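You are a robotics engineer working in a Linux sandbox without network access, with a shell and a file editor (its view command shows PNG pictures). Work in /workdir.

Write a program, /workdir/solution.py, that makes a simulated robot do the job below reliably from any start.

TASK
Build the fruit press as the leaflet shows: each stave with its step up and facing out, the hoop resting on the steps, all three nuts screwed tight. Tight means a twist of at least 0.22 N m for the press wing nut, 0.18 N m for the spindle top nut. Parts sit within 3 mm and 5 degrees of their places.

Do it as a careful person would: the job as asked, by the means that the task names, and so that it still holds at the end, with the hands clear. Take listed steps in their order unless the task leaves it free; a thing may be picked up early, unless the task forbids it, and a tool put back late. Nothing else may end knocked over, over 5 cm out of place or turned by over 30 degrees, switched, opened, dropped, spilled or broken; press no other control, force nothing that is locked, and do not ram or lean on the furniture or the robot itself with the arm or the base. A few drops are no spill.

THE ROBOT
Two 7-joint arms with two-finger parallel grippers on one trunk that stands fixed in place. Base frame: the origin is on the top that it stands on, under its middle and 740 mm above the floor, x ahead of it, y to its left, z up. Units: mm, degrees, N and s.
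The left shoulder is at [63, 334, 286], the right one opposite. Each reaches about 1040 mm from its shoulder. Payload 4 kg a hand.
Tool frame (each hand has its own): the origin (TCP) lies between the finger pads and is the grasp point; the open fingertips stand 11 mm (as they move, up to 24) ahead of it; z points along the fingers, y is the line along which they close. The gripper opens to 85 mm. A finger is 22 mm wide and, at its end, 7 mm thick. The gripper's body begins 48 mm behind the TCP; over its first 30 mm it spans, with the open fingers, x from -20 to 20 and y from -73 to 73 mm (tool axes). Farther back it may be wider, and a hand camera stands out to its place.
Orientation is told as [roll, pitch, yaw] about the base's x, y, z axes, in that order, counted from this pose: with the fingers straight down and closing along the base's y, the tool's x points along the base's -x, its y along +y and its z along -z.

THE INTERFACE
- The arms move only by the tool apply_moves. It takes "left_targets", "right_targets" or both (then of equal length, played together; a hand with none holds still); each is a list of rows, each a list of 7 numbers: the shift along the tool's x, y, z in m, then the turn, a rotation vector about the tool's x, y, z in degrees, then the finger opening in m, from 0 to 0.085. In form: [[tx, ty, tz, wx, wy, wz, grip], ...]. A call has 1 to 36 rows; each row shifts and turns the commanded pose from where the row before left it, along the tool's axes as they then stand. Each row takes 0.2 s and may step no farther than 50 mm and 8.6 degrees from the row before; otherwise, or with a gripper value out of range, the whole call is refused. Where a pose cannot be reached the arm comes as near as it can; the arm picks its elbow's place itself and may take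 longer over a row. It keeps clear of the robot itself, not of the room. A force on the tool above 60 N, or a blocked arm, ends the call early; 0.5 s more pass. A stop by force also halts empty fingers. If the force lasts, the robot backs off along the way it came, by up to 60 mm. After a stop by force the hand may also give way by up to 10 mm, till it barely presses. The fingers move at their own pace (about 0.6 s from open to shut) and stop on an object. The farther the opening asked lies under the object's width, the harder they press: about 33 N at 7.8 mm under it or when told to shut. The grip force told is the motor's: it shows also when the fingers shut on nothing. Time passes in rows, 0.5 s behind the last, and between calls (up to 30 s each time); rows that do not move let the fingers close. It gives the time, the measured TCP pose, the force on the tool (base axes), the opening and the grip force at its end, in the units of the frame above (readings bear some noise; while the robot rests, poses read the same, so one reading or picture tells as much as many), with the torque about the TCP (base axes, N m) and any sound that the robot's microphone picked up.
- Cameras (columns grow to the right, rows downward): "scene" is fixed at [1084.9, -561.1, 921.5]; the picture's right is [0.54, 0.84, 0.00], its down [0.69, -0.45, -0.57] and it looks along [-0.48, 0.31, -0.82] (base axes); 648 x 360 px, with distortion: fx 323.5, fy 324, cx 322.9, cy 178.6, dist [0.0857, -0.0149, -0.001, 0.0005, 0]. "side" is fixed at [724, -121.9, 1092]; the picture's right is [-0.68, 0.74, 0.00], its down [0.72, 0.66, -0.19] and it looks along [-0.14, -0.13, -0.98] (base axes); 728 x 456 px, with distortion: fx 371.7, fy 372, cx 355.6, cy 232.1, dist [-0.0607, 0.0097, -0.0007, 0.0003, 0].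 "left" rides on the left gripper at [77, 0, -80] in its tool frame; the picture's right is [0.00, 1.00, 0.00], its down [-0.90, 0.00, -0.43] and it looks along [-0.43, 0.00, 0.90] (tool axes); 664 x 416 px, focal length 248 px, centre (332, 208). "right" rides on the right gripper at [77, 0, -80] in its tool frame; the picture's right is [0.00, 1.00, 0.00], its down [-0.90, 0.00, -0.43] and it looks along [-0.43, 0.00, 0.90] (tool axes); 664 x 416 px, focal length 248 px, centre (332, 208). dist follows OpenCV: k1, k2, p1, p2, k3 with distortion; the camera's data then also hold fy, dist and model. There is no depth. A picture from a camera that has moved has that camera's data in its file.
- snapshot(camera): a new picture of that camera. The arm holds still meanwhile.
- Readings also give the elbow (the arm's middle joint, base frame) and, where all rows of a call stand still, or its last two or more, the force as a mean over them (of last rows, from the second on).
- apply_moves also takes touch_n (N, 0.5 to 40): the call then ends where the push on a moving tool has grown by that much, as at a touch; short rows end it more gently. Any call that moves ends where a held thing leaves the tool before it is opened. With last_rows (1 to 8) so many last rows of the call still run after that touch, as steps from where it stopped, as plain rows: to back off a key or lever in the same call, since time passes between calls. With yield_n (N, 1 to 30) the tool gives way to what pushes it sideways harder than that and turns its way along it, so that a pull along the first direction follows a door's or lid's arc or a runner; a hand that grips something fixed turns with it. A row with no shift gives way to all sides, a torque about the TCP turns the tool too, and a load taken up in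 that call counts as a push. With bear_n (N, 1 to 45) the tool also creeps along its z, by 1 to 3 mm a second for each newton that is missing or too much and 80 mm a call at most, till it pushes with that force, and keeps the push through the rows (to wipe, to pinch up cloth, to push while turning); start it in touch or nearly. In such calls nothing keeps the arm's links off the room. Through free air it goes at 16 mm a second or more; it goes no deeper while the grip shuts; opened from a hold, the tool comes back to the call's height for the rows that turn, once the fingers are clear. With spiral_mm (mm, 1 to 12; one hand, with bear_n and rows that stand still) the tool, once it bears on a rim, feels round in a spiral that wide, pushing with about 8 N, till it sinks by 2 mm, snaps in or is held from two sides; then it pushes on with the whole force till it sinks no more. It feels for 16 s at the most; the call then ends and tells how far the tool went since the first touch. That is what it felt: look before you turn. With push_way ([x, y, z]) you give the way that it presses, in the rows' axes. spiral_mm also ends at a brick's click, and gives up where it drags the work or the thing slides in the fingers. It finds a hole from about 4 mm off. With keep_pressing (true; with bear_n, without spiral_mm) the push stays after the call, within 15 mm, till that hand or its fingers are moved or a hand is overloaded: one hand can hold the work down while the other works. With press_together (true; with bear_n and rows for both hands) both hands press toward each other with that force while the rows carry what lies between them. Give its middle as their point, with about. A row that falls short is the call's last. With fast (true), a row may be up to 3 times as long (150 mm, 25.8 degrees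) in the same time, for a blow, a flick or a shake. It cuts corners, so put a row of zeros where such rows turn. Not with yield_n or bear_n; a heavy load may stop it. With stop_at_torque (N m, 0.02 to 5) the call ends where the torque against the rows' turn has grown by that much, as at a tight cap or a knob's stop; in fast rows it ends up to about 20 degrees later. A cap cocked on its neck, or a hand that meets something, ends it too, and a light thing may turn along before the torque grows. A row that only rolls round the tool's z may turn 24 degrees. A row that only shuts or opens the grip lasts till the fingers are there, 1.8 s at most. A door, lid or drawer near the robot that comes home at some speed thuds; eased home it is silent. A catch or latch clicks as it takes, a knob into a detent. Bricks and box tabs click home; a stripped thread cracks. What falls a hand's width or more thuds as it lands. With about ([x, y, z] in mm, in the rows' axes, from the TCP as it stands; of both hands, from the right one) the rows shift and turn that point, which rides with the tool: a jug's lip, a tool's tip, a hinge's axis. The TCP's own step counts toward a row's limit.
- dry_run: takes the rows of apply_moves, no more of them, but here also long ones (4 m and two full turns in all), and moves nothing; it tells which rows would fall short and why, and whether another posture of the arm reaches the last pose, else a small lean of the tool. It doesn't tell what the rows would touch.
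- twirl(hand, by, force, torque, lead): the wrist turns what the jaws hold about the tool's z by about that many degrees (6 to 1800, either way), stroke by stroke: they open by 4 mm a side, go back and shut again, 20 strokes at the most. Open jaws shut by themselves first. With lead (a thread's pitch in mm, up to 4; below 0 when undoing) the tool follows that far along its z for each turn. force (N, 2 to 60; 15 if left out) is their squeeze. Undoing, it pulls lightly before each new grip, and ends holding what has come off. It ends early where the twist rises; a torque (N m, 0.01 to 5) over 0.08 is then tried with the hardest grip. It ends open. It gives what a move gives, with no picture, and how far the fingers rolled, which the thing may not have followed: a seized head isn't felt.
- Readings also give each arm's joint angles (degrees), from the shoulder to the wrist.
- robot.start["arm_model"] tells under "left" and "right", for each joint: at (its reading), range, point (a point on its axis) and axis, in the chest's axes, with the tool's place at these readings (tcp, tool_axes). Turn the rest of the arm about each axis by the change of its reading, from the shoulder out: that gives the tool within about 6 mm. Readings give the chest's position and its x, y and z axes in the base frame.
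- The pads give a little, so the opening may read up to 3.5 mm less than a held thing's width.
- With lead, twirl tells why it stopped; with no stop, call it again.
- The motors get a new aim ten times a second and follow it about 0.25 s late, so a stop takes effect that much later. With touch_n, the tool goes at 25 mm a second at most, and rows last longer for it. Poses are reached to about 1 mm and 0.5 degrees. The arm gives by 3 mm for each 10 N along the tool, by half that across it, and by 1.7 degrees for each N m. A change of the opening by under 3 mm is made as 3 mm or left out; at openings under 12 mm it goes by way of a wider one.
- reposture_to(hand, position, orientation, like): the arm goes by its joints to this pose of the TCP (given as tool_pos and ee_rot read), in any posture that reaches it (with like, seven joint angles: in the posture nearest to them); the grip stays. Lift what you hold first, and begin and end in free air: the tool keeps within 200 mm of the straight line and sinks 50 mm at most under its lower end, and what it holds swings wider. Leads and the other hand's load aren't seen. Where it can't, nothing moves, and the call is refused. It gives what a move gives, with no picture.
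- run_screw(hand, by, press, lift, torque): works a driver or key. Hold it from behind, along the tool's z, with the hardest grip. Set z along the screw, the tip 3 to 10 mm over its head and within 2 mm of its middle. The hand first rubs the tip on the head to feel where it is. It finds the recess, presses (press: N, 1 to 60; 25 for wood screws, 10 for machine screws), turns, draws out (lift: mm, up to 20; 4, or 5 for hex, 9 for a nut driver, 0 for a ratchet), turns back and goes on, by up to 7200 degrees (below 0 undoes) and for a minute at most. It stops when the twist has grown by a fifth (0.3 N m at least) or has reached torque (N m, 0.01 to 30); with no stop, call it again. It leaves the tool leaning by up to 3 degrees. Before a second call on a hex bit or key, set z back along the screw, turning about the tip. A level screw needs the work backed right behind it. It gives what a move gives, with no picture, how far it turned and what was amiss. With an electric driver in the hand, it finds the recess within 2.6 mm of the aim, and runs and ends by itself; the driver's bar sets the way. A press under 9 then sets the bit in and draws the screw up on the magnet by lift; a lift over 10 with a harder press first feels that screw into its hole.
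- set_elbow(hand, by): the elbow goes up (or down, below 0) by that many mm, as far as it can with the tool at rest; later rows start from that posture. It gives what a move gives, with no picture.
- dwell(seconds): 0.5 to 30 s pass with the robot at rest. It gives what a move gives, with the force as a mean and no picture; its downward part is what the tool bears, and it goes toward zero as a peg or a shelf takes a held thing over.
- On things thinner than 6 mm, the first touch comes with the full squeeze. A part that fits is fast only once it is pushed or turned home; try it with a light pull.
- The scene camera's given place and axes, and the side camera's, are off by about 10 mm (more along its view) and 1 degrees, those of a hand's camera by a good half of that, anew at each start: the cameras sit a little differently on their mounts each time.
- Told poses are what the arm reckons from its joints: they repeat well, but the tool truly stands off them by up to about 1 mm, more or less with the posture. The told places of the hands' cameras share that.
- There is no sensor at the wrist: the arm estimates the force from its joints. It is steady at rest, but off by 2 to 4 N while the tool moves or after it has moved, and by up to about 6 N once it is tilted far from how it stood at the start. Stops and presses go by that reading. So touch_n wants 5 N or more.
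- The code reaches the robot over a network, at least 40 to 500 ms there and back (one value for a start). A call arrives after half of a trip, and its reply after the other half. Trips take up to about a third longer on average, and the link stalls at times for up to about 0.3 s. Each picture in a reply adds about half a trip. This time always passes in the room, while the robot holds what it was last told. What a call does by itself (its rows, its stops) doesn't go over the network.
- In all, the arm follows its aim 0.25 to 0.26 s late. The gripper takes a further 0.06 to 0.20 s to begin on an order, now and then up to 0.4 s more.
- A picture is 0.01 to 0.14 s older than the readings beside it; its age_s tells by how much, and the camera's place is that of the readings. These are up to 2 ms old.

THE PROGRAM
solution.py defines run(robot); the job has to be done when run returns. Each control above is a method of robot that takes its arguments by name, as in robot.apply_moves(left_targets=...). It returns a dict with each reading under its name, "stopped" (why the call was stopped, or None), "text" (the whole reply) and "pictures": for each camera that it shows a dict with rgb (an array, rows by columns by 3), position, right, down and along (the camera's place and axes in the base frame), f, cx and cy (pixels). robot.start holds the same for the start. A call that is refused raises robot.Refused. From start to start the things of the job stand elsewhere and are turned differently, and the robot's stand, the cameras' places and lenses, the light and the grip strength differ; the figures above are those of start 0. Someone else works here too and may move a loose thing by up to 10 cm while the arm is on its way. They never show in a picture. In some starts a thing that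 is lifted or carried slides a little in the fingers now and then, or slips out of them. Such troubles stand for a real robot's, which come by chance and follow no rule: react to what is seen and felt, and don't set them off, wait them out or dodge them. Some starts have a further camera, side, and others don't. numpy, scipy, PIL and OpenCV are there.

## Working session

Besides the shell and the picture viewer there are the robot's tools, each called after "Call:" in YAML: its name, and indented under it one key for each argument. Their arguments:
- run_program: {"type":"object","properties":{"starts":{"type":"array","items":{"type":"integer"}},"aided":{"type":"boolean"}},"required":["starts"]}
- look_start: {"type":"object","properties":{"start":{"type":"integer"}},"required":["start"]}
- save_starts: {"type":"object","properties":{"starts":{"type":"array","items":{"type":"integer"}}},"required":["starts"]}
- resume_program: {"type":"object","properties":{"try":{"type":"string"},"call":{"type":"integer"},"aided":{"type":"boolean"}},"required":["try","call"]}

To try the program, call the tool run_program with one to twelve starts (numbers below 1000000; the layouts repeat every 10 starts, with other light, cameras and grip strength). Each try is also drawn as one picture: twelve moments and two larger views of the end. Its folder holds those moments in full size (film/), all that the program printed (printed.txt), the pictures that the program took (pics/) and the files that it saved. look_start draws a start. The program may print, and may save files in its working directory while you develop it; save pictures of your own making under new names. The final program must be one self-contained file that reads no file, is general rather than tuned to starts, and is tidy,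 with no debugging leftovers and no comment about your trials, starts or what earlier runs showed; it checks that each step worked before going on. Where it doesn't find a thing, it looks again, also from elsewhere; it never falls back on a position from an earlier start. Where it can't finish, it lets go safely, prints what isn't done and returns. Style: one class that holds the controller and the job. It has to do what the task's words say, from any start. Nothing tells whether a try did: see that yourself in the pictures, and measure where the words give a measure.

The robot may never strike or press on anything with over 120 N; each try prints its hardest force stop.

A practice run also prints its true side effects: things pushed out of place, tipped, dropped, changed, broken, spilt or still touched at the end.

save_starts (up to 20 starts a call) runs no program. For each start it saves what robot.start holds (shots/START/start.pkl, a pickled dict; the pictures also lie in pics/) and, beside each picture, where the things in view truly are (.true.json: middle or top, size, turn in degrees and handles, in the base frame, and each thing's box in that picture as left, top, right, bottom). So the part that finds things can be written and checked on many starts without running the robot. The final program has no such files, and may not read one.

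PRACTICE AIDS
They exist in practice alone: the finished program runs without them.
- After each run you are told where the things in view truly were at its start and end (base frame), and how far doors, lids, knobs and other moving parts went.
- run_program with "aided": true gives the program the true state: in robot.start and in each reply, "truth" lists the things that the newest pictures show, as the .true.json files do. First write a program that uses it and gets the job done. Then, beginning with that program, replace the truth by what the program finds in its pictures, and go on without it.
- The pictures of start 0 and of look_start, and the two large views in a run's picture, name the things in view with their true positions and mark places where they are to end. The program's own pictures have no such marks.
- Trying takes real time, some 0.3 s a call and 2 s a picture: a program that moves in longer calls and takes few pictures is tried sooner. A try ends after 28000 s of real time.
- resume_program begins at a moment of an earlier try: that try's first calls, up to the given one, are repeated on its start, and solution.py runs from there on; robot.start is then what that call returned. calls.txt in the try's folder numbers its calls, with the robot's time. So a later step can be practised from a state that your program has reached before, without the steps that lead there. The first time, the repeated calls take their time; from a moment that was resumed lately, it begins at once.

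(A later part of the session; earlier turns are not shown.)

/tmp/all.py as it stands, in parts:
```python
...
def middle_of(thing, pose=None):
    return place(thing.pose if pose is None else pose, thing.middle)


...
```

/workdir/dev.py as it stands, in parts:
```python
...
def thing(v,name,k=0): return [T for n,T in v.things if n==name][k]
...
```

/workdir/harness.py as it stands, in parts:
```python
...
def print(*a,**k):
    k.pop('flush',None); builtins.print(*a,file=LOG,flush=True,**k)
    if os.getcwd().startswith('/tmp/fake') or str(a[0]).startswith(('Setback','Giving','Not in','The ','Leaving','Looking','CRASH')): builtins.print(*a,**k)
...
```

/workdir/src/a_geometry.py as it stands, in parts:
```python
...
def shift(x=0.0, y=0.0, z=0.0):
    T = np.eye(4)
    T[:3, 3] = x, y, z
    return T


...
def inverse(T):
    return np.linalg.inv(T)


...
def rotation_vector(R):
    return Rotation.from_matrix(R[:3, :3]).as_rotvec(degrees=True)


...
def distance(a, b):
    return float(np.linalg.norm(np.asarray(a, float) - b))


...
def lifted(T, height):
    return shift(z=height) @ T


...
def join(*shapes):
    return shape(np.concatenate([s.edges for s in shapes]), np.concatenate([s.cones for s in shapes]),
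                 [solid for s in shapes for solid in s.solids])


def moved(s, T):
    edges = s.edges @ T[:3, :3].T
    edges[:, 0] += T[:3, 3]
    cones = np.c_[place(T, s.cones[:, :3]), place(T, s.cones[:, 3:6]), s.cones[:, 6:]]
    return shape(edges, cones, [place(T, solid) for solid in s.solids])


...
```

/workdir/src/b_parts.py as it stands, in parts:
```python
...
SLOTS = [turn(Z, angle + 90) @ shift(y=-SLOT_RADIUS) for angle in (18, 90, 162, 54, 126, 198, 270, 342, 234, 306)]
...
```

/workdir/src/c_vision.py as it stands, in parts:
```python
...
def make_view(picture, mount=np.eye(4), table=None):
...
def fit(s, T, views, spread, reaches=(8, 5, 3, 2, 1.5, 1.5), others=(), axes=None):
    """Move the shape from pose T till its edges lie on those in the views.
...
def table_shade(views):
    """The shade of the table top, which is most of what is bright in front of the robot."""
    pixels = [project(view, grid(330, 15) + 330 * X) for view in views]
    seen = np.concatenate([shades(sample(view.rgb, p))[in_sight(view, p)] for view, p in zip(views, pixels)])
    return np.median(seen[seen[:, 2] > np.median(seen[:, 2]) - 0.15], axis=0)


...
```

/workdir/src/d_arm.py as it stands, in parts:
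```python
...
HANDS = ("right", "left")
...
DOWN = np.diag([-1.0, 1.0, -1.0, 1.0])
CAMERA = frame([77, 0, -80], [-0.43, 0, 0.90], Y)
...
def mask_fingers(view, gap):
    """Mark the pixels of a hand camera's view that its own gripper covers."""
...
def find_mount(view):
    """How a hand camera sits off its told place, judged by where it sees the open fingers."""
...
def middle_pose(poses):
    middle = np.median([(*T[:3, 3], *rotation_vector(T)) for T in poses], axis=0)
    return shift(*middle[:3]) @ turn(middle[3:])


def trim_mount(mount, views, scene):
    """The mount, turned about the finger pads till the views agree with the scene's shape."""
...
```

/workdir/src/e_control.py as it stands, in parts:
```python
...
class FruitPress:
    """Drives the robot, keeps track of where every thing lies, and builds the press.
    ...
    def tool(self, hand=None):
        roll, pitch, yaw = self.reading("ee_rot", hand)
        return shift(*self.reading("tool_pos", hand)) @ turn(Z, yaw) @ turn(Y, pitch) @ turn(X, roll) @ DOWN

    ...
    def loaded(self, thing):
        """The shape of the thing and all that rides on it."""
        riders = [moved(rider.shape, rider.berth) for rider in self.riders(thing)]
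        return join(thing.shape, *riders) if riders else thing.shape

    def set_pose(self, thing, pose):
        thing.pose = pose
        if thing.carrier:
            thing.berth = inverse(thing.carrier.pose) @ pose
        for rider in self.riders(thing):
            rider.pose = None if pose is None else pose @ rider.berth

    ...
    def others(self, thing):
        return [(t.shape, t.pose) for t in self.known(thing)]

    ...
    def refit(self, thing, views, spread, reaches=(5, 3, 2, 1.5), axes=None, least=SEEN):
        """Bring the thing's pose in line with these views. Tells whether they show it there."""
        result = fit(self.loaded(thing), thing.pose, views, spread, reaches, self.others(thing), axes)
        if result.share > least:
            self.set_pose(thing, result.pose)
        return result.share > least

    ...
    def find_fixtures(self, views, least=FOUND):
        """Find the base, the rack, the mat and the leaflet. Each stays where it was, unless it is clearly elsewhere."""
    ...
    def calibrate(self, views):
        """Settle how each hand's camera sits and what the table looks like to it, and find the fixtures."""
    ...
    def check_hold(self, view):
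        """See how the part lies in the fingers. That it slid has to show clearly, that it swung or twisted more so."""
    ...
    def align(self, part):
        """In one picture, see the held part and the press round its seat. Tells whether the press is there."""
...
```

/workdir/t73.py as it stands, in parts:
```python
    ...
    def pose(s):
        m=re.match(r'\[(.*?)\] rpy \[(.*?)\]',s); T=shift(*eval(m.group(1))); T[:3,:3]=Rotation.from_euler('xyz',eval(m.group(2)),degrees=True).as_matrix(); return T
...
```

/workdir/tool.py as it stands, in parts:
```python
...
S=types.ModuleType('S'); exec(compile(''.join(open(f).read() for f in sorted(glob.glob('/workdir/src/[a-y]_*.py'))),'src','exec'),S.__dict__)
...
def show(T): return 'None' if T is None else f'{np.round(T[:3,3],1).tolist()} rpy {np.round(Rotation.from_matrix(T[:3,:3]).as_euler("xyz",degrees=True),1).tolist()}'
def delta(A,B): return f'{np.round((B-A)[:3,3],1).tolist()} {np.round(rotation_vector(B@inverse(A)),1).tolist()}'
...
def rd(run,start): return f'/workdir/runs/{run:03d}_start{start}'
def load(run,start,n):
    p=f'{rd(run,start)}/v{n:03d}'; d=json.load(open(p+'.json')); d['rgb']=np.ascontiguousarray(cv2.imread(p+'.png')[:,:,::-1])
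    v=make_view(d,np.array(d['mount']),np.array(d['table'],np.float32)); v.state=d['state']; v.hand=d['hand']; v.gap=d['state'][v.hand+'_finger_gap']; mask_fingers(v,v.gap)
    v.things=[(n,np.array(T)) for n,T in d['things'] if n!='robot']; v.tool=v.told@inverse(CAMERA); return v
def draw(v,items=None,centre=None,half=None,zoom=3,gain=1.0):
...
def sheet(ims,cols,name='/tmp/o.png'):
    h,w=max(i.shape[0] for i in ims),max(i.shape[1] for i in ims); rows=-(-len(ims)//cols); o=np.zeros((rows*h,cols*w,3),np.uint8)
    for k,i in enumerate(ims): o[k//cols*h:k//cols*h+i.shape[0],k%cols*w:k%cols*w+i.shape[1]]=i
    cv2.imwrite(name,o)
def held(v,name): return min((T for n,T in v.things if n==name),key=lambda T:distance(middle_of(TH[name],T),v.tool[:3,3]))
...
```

View /tmp/a.png

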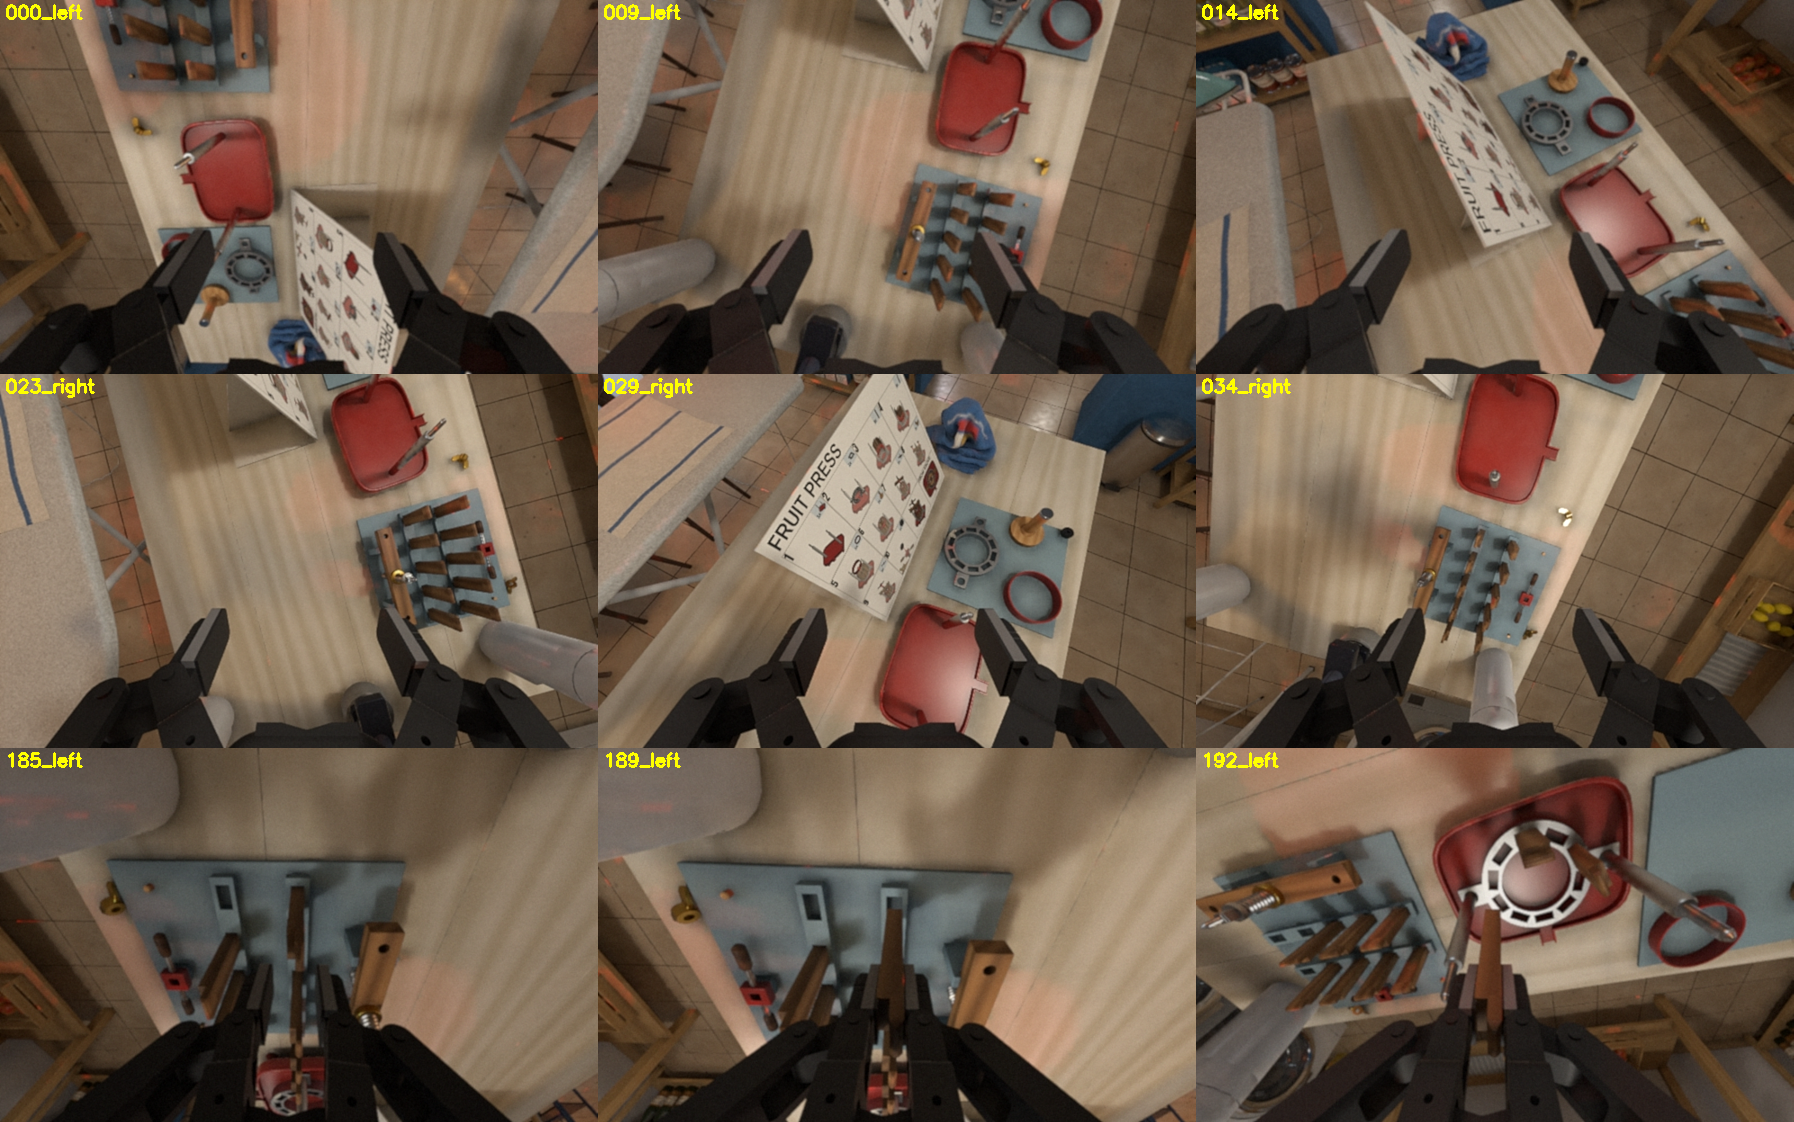

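View /tmp/b.png

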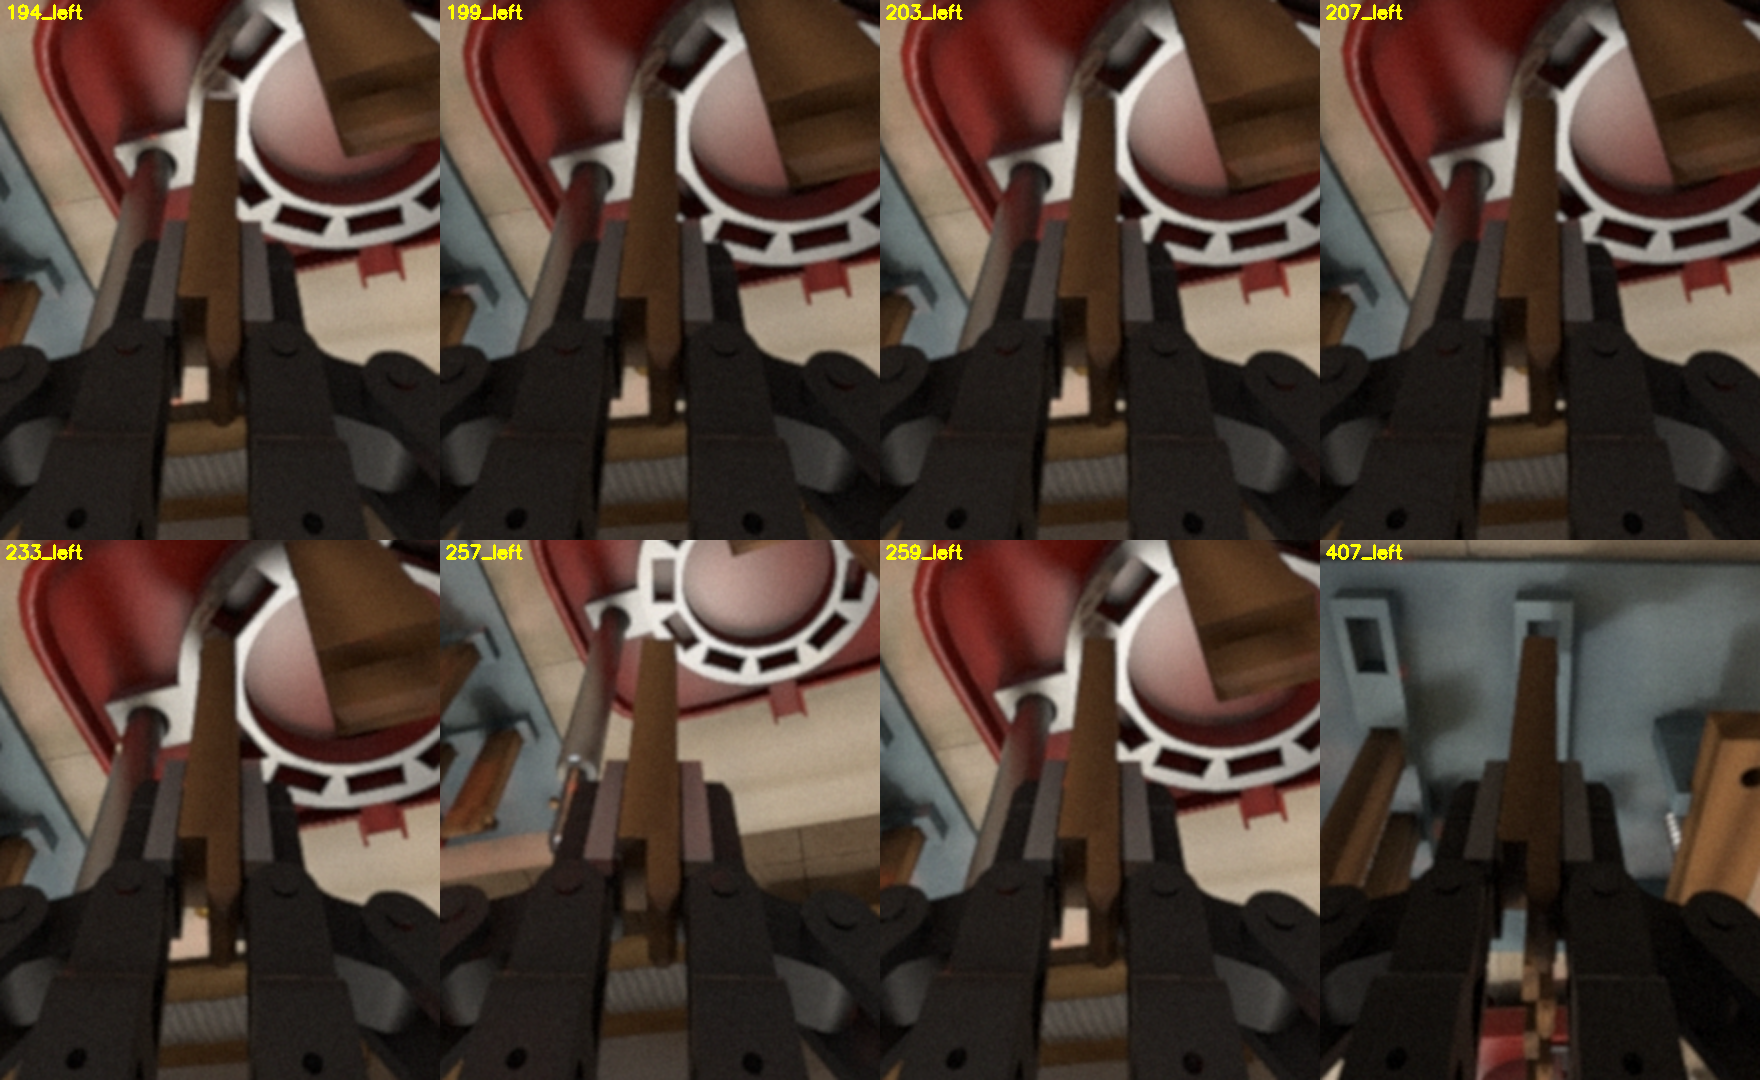

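```bash
cd /workdir && export OMP_NUM_THREADS=1 && grep -n "def find_mount" -B3 -A50 src/d_arm.py && cat > t84.py <<'E'
from tool import *
import pickle,time
class R:
    Refused=ValueError
    start=pickle.load(open('/workdir/shots/0/start.pkl','rb'))
def pic(run,start,name):
    p=f'{rd(run,start)}/pics/{name}'; d=json.load(open(p+'.json')); d['rgb']=np.ascontiguousarray(cv2.imread(p+'.png')[:,:,::-1]); return d
def names(run,start): return sorted(os.path.basename(f)[:-4] for f in glob.glob(rd(run,start)+'/pics/*.png') if 'left' in f or 'right' in f)
def mk(p,run,start,n,gap=85.3):
    h=n.split('_')[1]; v=make_view(pic(run,start,n),p.mounts[h],p.tables.get(h)); mask_fingers(v,gap); v.tool=v.told@inverse(CAMERA); v.name=n; return v
def survey(run,start,loud=True):
    p=FruitPress(R); N=names(run,start)[:12]
    p.mounts={h:find_mount(make_view(pic(run,start,'000_'+h))) for h in HANDS}
    views={h:[mk(p,run,start,n) for n in N if h in n] for h in HANDS}
    if loud:
        for h in HANDS: print(h,[v.name for v in views[h]],*[f'\n   {show(find_mount(v))}' for v in views[h]])
    p.calibrate(views)
    print(start,'mounts',{h:show(p.mounts[h]) for h in HANDS},[(t.name,show(t.pose)) for t in p.fixtures])
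    return p,views
m0=S.match
def loudmatch(thing,s,point,turns,views,others):
    r=m0(thing,s,point,turns,views,others); print(f'      match {thing.name} near {np.round(point).astype(int).tolist()} {r.share:.2f} n{r.count} {show(r.pose)}'); return r
if __name__=='__main__':
    S.match=loudmatch
    p,views=survey(27,100)
    for t in p.fixtures:
        if t.pose is not None:
            for v in views['left']+views['right']:
                r=fit(p.loaded(t),t.pose,[v],(3,3,0,0,0,1),(3,2,1.5),p.others(t)); print(t.name,v.name,f'{r.share:.2f} n{r.count}',delta(t.pose,r.pose))
    pickle.dump((p.mounts,p.tables,[t.pose for t in p.fixtures]),open('/tmp/s100.pkl','wb'))
E
time python t84.py
```

```text
165-    return shape(np.concatenate([edges, edges * (1, -1, 1)]), solids=box(1, 1, root - 2, root - 1).solids)
166-
167-
168:def find_mount(view):
169-    """How a hand camera sits off its told place, judged by where it sees the open fingers."""
170-    view, pads = altered(view, pose=CAMERA, free=np.ones_like(view.free), slopes={}), pad_shape()
171-    depths = [shift(*depth * CAMERA[:3, 2]) for depth in range(-39, 40, 3)]
172-    shifts = grid(20, 1.5) @ CAMERA[:3, :3].T
173-    depth, across = divmod(sweep(pads, depths, shifts, [view], 2).argmax(), len(shifts))
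174-    pose = shift(*shifts[across]) @ depths[depth]
175-    for reaches in ((5, 3, 2, 1.5), (1.5, 1.2)):
176-        pose = fit(pads, pose, [view], (3, 3, 3, 1, 1, 1), reaches).pose
177-    return inverse(CAMERA) @ inverse(pose) @ CAMERA
178-
179-
180-def middle_pose(poses):
181-    middle = np.median([(*T[:3, 3], *rotation_vector(T)) for T in poses], axis=0)
182-    return shift(*middle[:3]) @ turn(middle[3:])
183-
184-
185-def trim_mount(mount, views, scene):
186-    """The mount, turned about the finger pads till the views agree with the scene's shape."""
187-    pads, errors, weights = shift(z=-7), [], []
188-    for view in views:
189-        axes = view.told @ inverse(CAMERA) @ pads
190-        result = fit(scene, np.eye(4), [view], (0, 0, 0, 0.3, 0.3, 0.3), (3, 2, 1.5), axes=axes)
191-        errors.append(rotation_vector(inverse(axes) @ result.pose @ axes))
192-        weights.append(result.share * result.count + 1e-6)
193-    error = about(pads[:3, 3], turn(np.average(errors, axis=0, weights=weights)))
194-    return inverse(CAMERA) @ inverse(error) @ CAMERA @ mount
195-
196-
197-def overview_poses(arm, slew):
198-    """Tool poses from which the hand's camera sees the table from high above, the inmost two first."""
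199-    side, poses = -np.sign(arm.points[1, 1]), []
200-    for azimuth, radius, roll, slant in ((55, 480, -70, 0), (55, 470, 80, 0), (25, 560, 0, 20), (-5, 430, 80, 0),
201-                                         (20, 400, 0, -15), (-5, 450, -70, 0)):
202-        out = heading(side * (azimuth + slew))
203-        eye = arm.points[1] * (1, 1, 0) + radius * out + 490 * Z
204-        poses.append(frame(eye, np.tan(np.radians(slant)) * out - Z, heading(bearing(out) + side * roll - 90)))
205-    return within_reach(arm, np.array(poses) @ inverse(CAMERA), 300, 700)
206-
207-
208-def rest_pose(arm):
209-    azimuth = 35 * np.sign(arm.points[1, 1])
210-    return shift(*arm.points[1, :2], 400) @ turn(Z, azimuth) @ shift(400) @ turn(Z, 180) @ DOWN
211-
212-
213-def rest_posture(arm):
214-    return elbow_up(arm, rest_pose(arm)[None])
215-
216-
217-def stroke(tool):
218-    """From this tool pose half a turn to the right, and back to the middle of it."""
right ['000_right', '023_right', '027_right', '029_right', '032_right', '034_right', '037_right'] 
   [-2.2, -2.4, -11.9] rpy [0.8, -0.1, 0.0] 
   [-2.3, -2.6, -11.8] rpy [0.6, -0.1, 0.0] 
   [-2.2, -2.5, -11.7] rpy [0.7, -0.1, 0.0] 
   [-2.8, -2.6, -11.7] rpy [0.7, 0.1, -0.1] 
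   [-2.5, -2.7, -11.6] rpy [0.6, -0.0, -0.0] 
   [-2.7, -2.5, -11.7] rpy [0.8, 0.1, -0.0] 
   [-2.1, -2.7, -11.7] rpy [0.6, -0.2, 0.1]
left ['000_left', '009_left', '011_left', '014_left', '016_left'] 
   [2.7, 0.6, -2.5] rpy [0.5, -0.2, -0.9] 
   [2.1, 0.8, -2.6] rpy [0.6, 0.0, -1.1] 
   [3.1, 0.2, -2.2] rpy [0.2, -0.4, -0.8] 
   [3.9, 0.1, -2.3] rpy [0.1, -0.7, -0.6] 
   [3.7, 0.6, -2.4] rpy [0.5, -0.6, -0.7]
      match base near [570, -164, 30] 0.32 n5726 [558.4, -175.2, 0.0] rpy [0.0, 0.0, 5.1]
      match rack near [849, -218, 8] 0.13 n6316 [779.7, -109.9, 0.0] rpy [0.0, 0.0, 25.7]
      match rack near [255, -245, 8] 0.31 n8957 [265.5, -225.5, 0.0] rpy [0.0, 0.0, -0.3]
      match mat near [849, -218, 8] 0.37 n1635 [843.1, -237.7, 0.0] rpy [0.0, 0.0, 3.2]
      match mat near [255, -245, 8] 0.36 n1879 [267.3, -230.6, 0.0] rpy [0.0, 0.0, -0.1]
      match leaflet near [810, 40, 132] 0.42 n865 [818.3, -40.3, 0.0] rpy [0.0, 0.0, 3.8]
      match leaflet near [420, 460, 132] 0.14 n428 [452.1, 598.1, 0.0] rpy [0.0, 0.0, 91.7]
      match leaflet near [210, -290, 132] 0.14 n886 [196.2, -378.0, 0.0] rpy [0.0, 0.0, -0.4]
100 mounts {'right': '[-2.3, -2.6, -11.7] rpy [0.7, -0.1, 0.0]', 'left': '[2.9, 0.6, -2.4] rpy [0.5, -0.3, -0.9]'} [('base', 'None'), ('rack', 'None'), ('mat', '[843.1, -237.7, 0.0] rpy [0.0, 0.0, 3.2]'), ('leaflet', '[818.3, -40.3, 0.0] rpy [0.0, 0.0, 3.8]')]
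mat 000_left 0.32 n222 [0.5, 2.6, 0.0] [0.0, 0.0, -0.2]
mat 009_left 0.44 n143 [-0.6, 0.5, 0.0] [0.0, 0.0, 0.1]
mat 011_left 0.39 n131 [-0.1, 2.7, 0.0] [0.0, 0.0, 0.2]
mat 014_left 0.49 n279 [3.3, -3.2, 0.0] [0.0, 0.0, -0.4]
mat 016_left 0.00 n0 [0.0, 0.0, 0.0] [0.0, 0.0, 0.0]
mat 000_right 0.63 n217 [-3.2, -2.1, 0.0] [0.0, 0.0, -0.0]
mat 023_right 0.80 n45 [2.5, -1.1, 0.0] [0.0, 0.0, -0.1]
mat 027_right 0.27 n29 [-0.7, 0.4, 0.0] [0.0, 0.0, 0.0]
mat 029_right 0.60 n208 [0.8, 0.7, 0.0] [0.0, 0.0, -0.4]
mat 032_right 0.65 n233 [-1.4, 0.1, 0.0] [0.0, 0.0, -0.2]
mat 034_right 0.80 n51 [1.4, 0.4, 0.0] [0.0, 0.0, -0.1]
mat 037_right 0.70 n198 [0.3, -2.8, 0.0] [0.0, 0.0, -0.2]
leaflet 000_left 0.36 n157 [-1.6, 0.9, 0.0] [0.0, 0.0, 0.1]
leaflet 009_left 0.53 n69 [2.1, 0.1, 0.0] [0.0, 0.0, 0.0]
leaflet 011_left 0.44 n54 [-0.1, 0.2, 0.0] [0.0, 0.0, -0.1]
leaflet 014_left 0.41 n218 [0.9, 0.0, 0.0] [0.0, 0.0, -0.0]
leaflet 016_left 0.00 n0 [0.0, 0.0, 0.0] [0.0, 0.0, 0.0]
leaflet 000_right 0.72 n73 [-0.9, 2.0, 0.0] [0.0, 0.0, -0.2]
leaflet 023_right 0.45 n65 [1.3, -1.7, 0.0] [0.0, 0.0, 0.2]
leaflet 027_right 0.61 n54 [-1.8, -1.3, 0.0] [0.0, 0.0, -0.0]
leaflet 029_right 0.61 n248 [-0.2, 0.0, 0.0] [0.0, 0.0, 0.1]
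leaflet 032_right 0.83 n54 [-0.7, 2.9, 0.0] [0.0, 0.0, -0.2]
leaflet 034_right 0.39 n24 [1.2, 0.8, 0.0] [0.0, 0.0, -0.3]
leaflet 037_right 0.65 n50 [0.5, 0.0, 0.0] [0.0, 0.0, -0.1]
real	0m32.822s
user	0m32.353s
sys	0m0.427s
```

```bash
cd /workdir && export OMP_NUM_THREADS=1 && cat > t85.py <<'E'
from t84 import *
def trial(run,start):
    p=FruitPress(R); N=names(run,start)[:12]
    p.mounts={h:find_mount(make_view(pic(run,start,'000_'+h))) for h in HANDS}
    views={h:[mk(p,run,start,n) for n in N if h in n] for h in HANDS}; allv=views['right']+views['left']
    def remount(hand, mount):
        p.mounts[hand] = mount
        for view in views[hand]: view.pose, view.table = view.told @ mount, p.tables[hand]
    for hand in HANDS:
        p.tables[hand] = table_shade(views[hand]); remount(hand, middle_pose([p.mounts[hand], *map(find_mount, views[hand])]))
    m0=dict(p.mounts); p.find_fixtures(allv,0.2)
    def shares(): return ' '.join('--' if t.pose is None else f'{fit(p.loaded(t),t.pose,allv,(2,2,0,0,0,1),(3,2,1.5)).share:.2f}' for t in p.fixtures)
    out=[shares()]; L=[p.base,p.rack]; tr=[]
    for k in range(4):
        for hand in HANDS:
            for t in L: p.refit(t,allv,(3,3,0,0,0,1),(3,2,1.5),least=0.15)
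            scene=join(*[moved(p.loaded(t),t.pose) for t in L]); remount(hand,trim_mount(p.mounts[hand],views[hand],scene))
        if k in(1,3): out.append(shares()); tr.append(' '.join(str(np.round(rotation_vector(p.mounts[h]@inverse(m0[h])),2).tolist()) for h in HANDS))
    print(start,' | '.join(out),'|',' | '.join(tr),flush=True); return p,m0
if __name__=='__main__':
    p,m0=trial(27,100); pickle.dump((m0,p.mounts,p.tables,[t.pose for t in p.fixtures]),open('/tmp/s100.pkl','wb'))
    for r,s in [(27,s) for s in range(101,110)]+[(26,90)]: trial(r,s)
E
time python t85.py
```

```text
100 0.32 0.31 0.36 0.41 | 0.44 0.40 0.54 0.47 | 0.43 0.40 0.54 0.46 | [-0.22, 0.07, -0.01] [-0.43, -0.12, 0.12] | [-0.24, 0.09, -0.05] [-0.44, -0.12, 0.1]
101 0.53 0.50 0.57 0.49 | 0.53 0.52 0.52 0.44 | 0.51 0.52 0.51 0.43 | [-0.09, 0.02, 0.02] [-0.19, 0.0, -0.02] | [-0.09, 0.01, 0.04] [-0.19, 0.0, 0.01]
102 0.38 0.33 0.35 0.49 | 0.50 0.45 0.58 0.43 | 0.50 0.45 0.58 0.43 | [-0.4, -0.02, 0.06] [-0.12, 0.03, -0.05] | [-0.42, -0.01, 0.02] [-0.12, 0.04, -0.06]
103 0.38 0.36 0.41 0.42 | 0.52 0.48 0.59 0.46 | 0.53 0.48 0.59 0.46 | [-0.29, -0.03, 0.16] [-0.16, 0.01, -0.05] | [-0.29, -0.02, 0.15] [-0.16, 0.02, -0.06]
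104 0.39 0.37 0.48 0.43 | 0.45 0.42 0.57 0.41 | 0.44 0.42 0.56 0.41 | [-0.11, 0.0, 0.03] [-0.38, 0.0, 0.07] | [-0.11, 0.0, 0.02] [-0.38, 0.0, 0.05]
105 0.37 0.31 0.41 0.41 | 0.45 0.39 0.55 0.40 | 0.45 0.39 0.55 0.40 | [-0.17, -0.06, 0.05] [-0.16, 0.01, 0.12] | [-0.18, -0.07, 0.05] [-0.16, 0.01, 0.14]
106 0.62 0.59 0.62 0.43 | 0.63 0.60 0.62 0.42 | 0.62 0.60 0.62 0.42 | [0.01, -0.02, -0.02] [-0.06, -0.0, -0.01] | [0.01, -0.02, -0.02] [-0.06, -0.0, -0.01]
107 0.55 0.46 0.56 0.49 | 0.55 0.47 0.58 0.48 | 0.54 0.46 0.58 0.49 | [-0.06, -0.0, -0.05] [-0.1, 0.03, -0.05] | [-0.06, 0.01, -0.09] [-0.1, 0.04, -0.09]
108 0.54 0.48 0.59 0.40 | 0.57 0.49 0.58 0.39 | 0.56 0.48 0.57 0.38 | [-0.09, 0.03, 0.01] [-0.02, 0.04, -0.05] | [-0.09, 0.03, -0.02] [-0.02, 0.04, -0.08]
109 0.49 0.44 0.54 0.39 | 0.56 0.50 0.56 0.41 | 0.55 0.51 0.57 0.41 | [-0.2, 0.03, -0.03] [-0.09, 0.02, -0.05] | [-0.2, 0.04, -0.04] [-0.09, 0.02, -0.06]
90 0.30 0.26 0.32 0.39 | 0.44 0.41 0.56 0.40 | 0.44 0.41 0.55 0.39 | [-0.46, 0.11, 0.12] [-0.42, 0.09, -0.08] | [-0.5, 0.13, 0.11] [-0.42, 0.09, -0.08]
real	7m10.590s
user	7m9.489s
sys	0m1.470s
```

```bash
cd /workdir && export OMP_NUM_THREADS=1 && cat > t86.py <<'E'
from t84 import *
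m0,m1,tables,poses=pickle.load(open('/tmp/s100.pkl','rb'))
def setread(p,v,gap):
    T=v.tool; r=dict(p.readings); h=p.hand
    r[h+'_tool_pos']=T[:3,3].tolist(); r[h+'_ee_rot']=Rotation.from_matrix((T@DOWN)[:3,:3]).as_euler('xyz',degrees=True).tolist(); r[h+'_finger_gap']=gap; r[h+'_finger_force']=33
    p.readings=r
    if p.held: p.held.pose=p.tool()@p.held.in_hand
ims=[]
for label,m in (('untrimmed',m0),('trimmed',m1)):
    print(label)
    p=FruitPress(R); p.mounts=dict(m); p.tables=tables; p.hand='left'
    for t,T in zip(p.fixtures,poses): p.set_pose(t,T)
    p.ring.carrier=p.base; p.set_pose(p.ring,p.base.pose@p.ring.seat)
    seats=p.ring.seat@SLOTS
    near=lambda xy:min(p.staves,key=lambda s:distance(s.pose[:2,3],xy))
    a,b,c=near((161,-260)),near((161,-190)),near((213,-190))
    for s,xy in ((a,(604,-156)),(b,(554,-125))):
        s.carrier=p.base; p.set_pose(s,min(p.base.pose@seats,key=lambda T:distance(T[:2,3],xy)))
    v=mk(p,27,100,'185_left',24); p.refit(p.rack,[v],(3,3,0,0,0,1)); p.refit(c,[v],(3,3,.2,1,1,3),axes=shift(*middle_of(c))); print(' stave',show(c.pose))
    v=mk(p,27,100,'189_left',12); setread(p,v,12); c.carrier=None; c.in_hand=inverse(v.tool)@lifted(c.pose,30); c.in_hand[1,3]=0; p.held=c; c.grip=Record(width=12,rough=False,pose=inverse(c.in_hand)); setread(p,v,12); p.check_hold(v)
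    for n in [x for x in names(27,100) if '192'<=x[:3]<='284']:
        v=mk(p,27,100,n,12); setread(p,v,12); p.look=lambda:v
        c.seat=min(seats,key=lambda T:distance((p.base.pose@T)[:2,3],c.pose[:2,3]))
        ok=p.align(c); off=inverse(p.base.pose@c.seat)@c.pose
        print('  ',n,ok,'off',show(off),'hand',show(inverse(c.grip.pose)@inverse(c.in_hand)),'base',show(p.base.pose))
        if n in('194_left','199_left'): ims.append(draw(v,[(c.shape,c.pose),(p.ring.shape,p.ring.pose)],(332,200),(50,60),7))
sheet(ims,2)
E
time python t86.py
```

```text
untrimmed
 stave [211.6, -186.3, 8.0] rpy [1.8, -0.2, 7.4]
   192_left True off [11.8, -19.0, 115.7] rpy [1.3, -0.3, -30.2] hand [0.0, -0.0, 0.0] rpy [-0.0, 0.0, 0.0] base [559.2, -173.3, 0.0] rpy [0.0, 0.0, 4.6]
   194_left True off [8.5, -19.6, 26.3] rpy [1.2, -0.2, -30.3] hand [0.0, -0.0, 0.0] rpy [-0.0, 0.0, 0.0] base [559.4, -173.3, 0.0] rpy [0.0, 0.0, 4.7]
   199_left True off [8.7, -19.3, 16.6] rpy [0.7, 0.1, -30.4] hand [0.0, -0.0, 0.0] rpy [-0.0, 0.0, 0.0] base [559.5, -173.4, 0.0] rpy [0.0, 0.0, 4.8]
   203_left True off [8.8, -18.8, 16.6] rpy [1.1, -0.1, -30.4] hand [0.0, -0.0, 0.0] rpy [-0.0, 0.0, 0.0] base [559.4, -173.5, 0.0] rpy [0.0, 0.0, 4.8]
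   207_left True off [9.3, -19.9, 16.4] rpy [1.2, -0.1, -30.3] hand [0.0, -0.0, 0.0] rpy [-0.0, 0.0, 0.0] base [559.2, -173.6, 0.0] rpy [0.0, 0.0, 4.8]
   211_left True off [9.9, -17.2, 16.7] rpy [1.1, -0.1, -30.3] hand [0.0, -0.0, 0.0] rpy [-0.0, 0.0, 0.0] base [559.4, -173.6, 0.0] rpy [0.0, 0.0, 4.8]
   216_left True off [8.1, -18.2, 16.6] rpy [1.6, -0.2, -30.8] hand [0.0, -0.0, 0.0] rpy [-0.0, 0.0, 0.0] base [559.5, -173.3, 0.0] rpy [0.0, 0.0, 4.8]
   220_left True off [7.4, -20.3, 16.5] rpy [1.0, 0.0, -30.9] hand [0.0, -0.0, 0.0] rpy [-0.0, 0.0, 0.0] base [559.3, -173.4, 0.0] rpy [0.0, 0.0, 4.9]
   224_left True off [10.0, -18.8, 16.4] rpy [1.1, 0.0, -30.8] hand [0.0, -0.0, 0.0] rpy [-0.0, 0.0, 0.0] base [559.4, -173.7, 0.0] rpy [0.0, 0.0, 4.8]
   228_left True off [11.0, -16.4, 16.4] rpy [1.5, -0.2, -30.6] hand [0.0, -0.0, 0.0] rpy [-0.0, 0.0, 0.0] base [559.4, -173.4, 0.0] rpy [0.0, 0.0, 4.6]
   233_left True off [8.2, -17.0, 16.2] rpy [1.0, 0.0, -30.6] hand [0.0, -0.0, 0.0] rpy [-0.0, 0.0, 0.0] base [559.7, -173.2, 0.0] rpy [0.0, 0.0, 4.6]
   237_left True off [6.4, -18.3, 16.4] rpy [1.4, -0.1, -31.2] hand [0.0, -0.0, 0.0] rpy [-0.0, 0.0, 0.0] base [559.5, -173.4, 0.0] rpy [0.0, 0.0, 4.7]
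   241_left True off [5.3, -19.3, 16.4] rpy [1.0, 0.0, -30.8] hand [0.0, -0.0, 0.0] rpy [-0.0, 0.0, 0.0] base [559.3, -173.4, 0.0] rpy [0.0, 0.0, 4.8]
   245_left True off [6.9, -20.8, 16.6] rpy [1.4, -0.2, -31.4] hand [0.0, -0.0, 0.0] rpy [-0.0, 0.0, 0.0] base [559.3, -173.4, 0.0] rpy [0.0, 0.0, 4.9]
   249_left True off [6.4, -20.3, 16.0] rpy [1.2, 0.5, -31.3] hand [0.0, -0.0, 0.0] rpy [-0.0, 0.0, 0.0] base [558.9, -173.5, 0.0] rpy [0.0, 0.0, 4.8]
   254_left True off [10.5, -20.7, 16.5] rpy [0.8, -0.3, -31.2] hand [0.0, -0.0, 0.0] rpy [-0.0, 0.0, 0.0] base [558.9, -173.4, 0.0] rpy [0.0, 0.0, 4.7]
   257_left True off [8.5, -19.2, 113.3] rpy [1.3, -0.0, -31.1] hand [0.0, -0.0, 0.0] rpy [-0.0, 0.0, 0.0] base [559.2, -173.3, 0.0] rpy [0.0, 0.0, 4.6]
   259_left True off [6.7, -18.5, 26.6] rpy [1.2, 0.1, -31.3] hand [0.0, -0.0, 0.0] rpy [-0.0, 0.0, 0.0] base [559.2, -173.7, 0.0] rpy [0.0, 0.0, 4.8]
   263_left True off [8.2, -19.1, 16.4] rpy [1.0, -0.1, -31.2] hand [0.0, -0.0, 0.0] rpy [-0.0, 0.0, 0.0] base [559.3, -173.8, 0.0] rpy [0.0, 0.0, 4.7]
   267_left True off [5.8, -18.4, 16.1] rpy [1.1, 0.2, -31.2] hand [0.0, -0.0, 0.0] rpy [-0.0, 0.0, 0.0] base [559.1, -173.5, 0.0] rpy [0.0, 0.0, 4.8]
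   272_left True off [9.4, -20.5, 16.5] rpy [0.9, -0.2, -31.3] hand [0.0, -0.0, 0.0] rpy [-0.0, 0.0, 0.0] base [558.9, -173.5, 0.0] rpy [0.0, 0.0, 4.8]
   276_left True off [8.2, -17.2, 16.0] rpy [1.5, 0.1, -31.2] hand [0.0, -0.0, 0.0] rpy [-0.0, 0.0, 0.0] base [559.2, -173.4, 0.0] rpy [0.0, 0.0, 4.7]
   280_left True off [6.8, -19.3, 16.1] rpy [0.8, -0.1, -31.6] hand [0.0, -0.0, 0.0] rpy [-0.0, 0.0, 0.0] base [559.3, -173.4, 0.0] rpy [0.0, 0.0, 4.6]
   284_left True off [6.2, -19.5, 15.7] rpy [1.0, 0.4, -31.3] hand [0.0, -0.0, 0.0] rpy [-0.0, 0.0, 0.0] base [559.2, -173.2, 0.0] rpy [0.0, 0.0, 4.8]
trimmed
 stave [213.2, -190.5, 8.0] rpy [0.0, 0.0, 0.0]
   192_left True off [12.0, -19.0, 115.7] rpy [-0.4, -0.1, -37.5] hand [-0.0, -0.0, 0.0] rpy [-0.0, 0.0, -0.0] base [558.8, -174.6, 0.0] rpy [0.0, 0.0, 4.6]
   194_left True off [9.2, -19.9, 26.3] rpy [-0.6, -0.0, -37.6] hand [-0.0, -0.0, 0.0] rpy [-0.0, 0.0, -0.0] base [559.1, -174.1, 0.0] rpy [0.0, 0.0, 4.7]
   199_left True off [9.5, -19.6, 16.6] rpy [-1.1, 0.1, -37.6] hand [-0.0, -0.0, 0.0] rpy [-0.0, 0.0, -0.0] base [559.2, -174.3, 0.0] rpy [0.0, 0.0, 4.7]
   203_left True off [9.5, -19.0, 16.6] rpy [-0.6, 0.1, -37.6] hand [-0.0, -0.0, 0.0] rpy [-0.0, 0.0, -0.0] base [559.0, -174.4, 0.0] rpy [0.0, 0.0, 4.7]
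   207_left True off [10.1, -20.3, 16.4] rpy [-0.6, 0.1, -37.6] hand [-0.0, -0.0, 0.0] rpy [-0.0, 0.0, -0.0] base [558.9, -174.3, 0.0] rpy [0.0, 0.0, 4.7]
   211_left True off [10.6, -17.5, 16.7] rpy [-0.6, 0.1, -37.5] hand [-0.0, -0.0, 0.0] rpy [-0.0, 0.0, -0.0] base [559.1, -174.4, 0.0] rpy [0.0, 0.0, 4.7]
   216_left True off [8.9, -18.5, 16.6] rpy [-0.2, -0.0, -38.0] hand [-0.0, -0.0, 0.0] rpy [-0.0, 0.0, -0.0] base [559.2, -174.1, 0.0] rpy [0.0, 0.0, 4.6]
   220_left True off [8.1, -20.6, 16.5] rpy [-0.8, 0.2, -38.2] hand [-0.0, -0.0, 0.0] rpy [-0.0, 0.0, -0.0] base [559.0, -174.1, 0.0] rpy [0.0, 0.0, 4.8]
   224_left True off [10.7, -19.1, 16.4] rpy [-0.7, 0.1, -38.0] hand [-0.0, -0.0, 0.0] rpy [-0.0, 0.0, -0.0] base [559.1, -174.5, 0.0] rpy [0.0, 0.0, 4.6]
   228_left True off [11.7, -16.7, 16.4] rpy [-0.3, -0.1, -37.9] hand [-0.0, -0.0, 0.0] rpy [-0.0, 0.0, -0.0] base [559.1, -174.2, 0.0] rpy [0.0, 0.0, 4.6]
   233_left True off [8.9, -17.3, 16.2] rpy [-0.8, 0.1, -37.9] hand [-0.0, -0.0, 0.0] rpy [-0.0, 0.0, -0.0] base [559.3, -174.0, 0.0] rpy [0.0, 0.0, 4.6]
   237_left True off [7.1, -18.6, 16.4] rpy [-0.4, 0.0, -38.4] hand [-0.0, -0.0, 0.0] rpy [-0.0, 0.0, -0.0] base [559.2, -174.2, 0.0] rpy [0.0, 0.0, 4.6]
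   241_left True off [6.0, -19.5, 16.4] rpy [-0.8, 0.1, -38.0] hand [-0.0, -0.0, 0.0] rpy [-0.0, 0.0, -0.0] base [559.0, -174.2, 0.0] rpy [0.0, 0.0, 4.7]
   245_left True off [7.7, -21.1, 16.6] rpy [-0.3, 0.0, -38.6] hand [-0.0, -0.0, 0.0] rpy [-0.0, 0.0, -0.0] base [559.0, -174.3, 0.0] rpy [0.0, 0.0, 4.7]
   249_left True off [7.1, -20.6, 16.0] rpy [-0.7, 0.7, -38.6] hand [-0.0, -0.0, 0.0] rpy [-0.0, 0.0, -0.0] base [558.6, -174.3, 0.0] rpy [0.0, 0.0, 4.8]
   254_left True off [11.2, -21.0, 16.5] rpy [-1.0, -0.2, -38.5] hand [-0.0, -0.0, 0.0] rpy [-0.0, 0.0, -0.0] base [558.6, -174.2, 0.0] rpy [0.0, 0.0, 4.6]
   257_left True off [8.8, -19.3, 113.3] rpy [-0.5, 0.1, -38.5] hand [-0.0, -0.0, 0.0] rpy [-0.0, 0.0, -0.0] base [558.7, -174.5, 0.0] rpy [0.0, 0.0, 4.7]
   259_left True off [7.3, -18.7, 26.6] rpy [-0.6, 0.2, -38.5] hand [-0.0, -0.0, 0.0] rpy [-0.0, 0.0, -0.0] base [558.9, -174.6, 0.0] rpy [0.0, 0.0, 4.7]
   263_left True off [9.0, -19.4, 16.5] rpy [-0.8, 0.0, -38.5] hand [-0.0, -0.0, 0.0] rpy [-0.0, 0.0, -0.0] base [559.0, -174.6, 0.0] rpy [0.0, 0.0, 4.7]
   267_left True off [6.5, -18.7, 16.1] rpy [-0.7, 0.4, -38.5] hand [-0.0, -0.0, 0.0] rpy [-0.0, 0.0, -0.0] base [558.8, -174.2, 0.0] rpy [0.0, 0.0, 4.7]
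   272_left True off [10.0, -20.8, 16.5] rpy [-0.9, -0.1, -38.6] hand [-0.0, -0.0, 0.0] rpy [-0.0, 0.0, -0.0] base [558.6, -174.3, 0.0] rpy [0.0, 0.0, 4.8]
   276_left True off [8.9, -17.5, 16.0] rpy [-0.3, 0.3, -38.4] hand [-0.0, -0.0, 0.0] rpy [-0.0, 0.0, -0.0] base [558.9, -174.2, 0.0] rpy [0.0, 0.0, 4.6]
   280_left True off [7.5, -19.7, 16.1] rpy [-1.0, -0.0, -39.0] hand [-0.0, -0.0, 0.0] rpy [-0.0, 0.0, -0.0] base [559.0, -174.1, 0.0] rpy [0.0, 0.0, 4.6]
   284_left True off [7.0, -19.8, 15.7] rpy [-0.8, 0.5, -38.5] hand [-0.0, -0.0, 0.0] rpy [-0.0, 0.0, -0.0] base [558.8, -173.9, 0.0] rpy [0.0, 0.0, 4.7]
real	0m38.294s
user	0m38.060s
sys	0m0.252s
```

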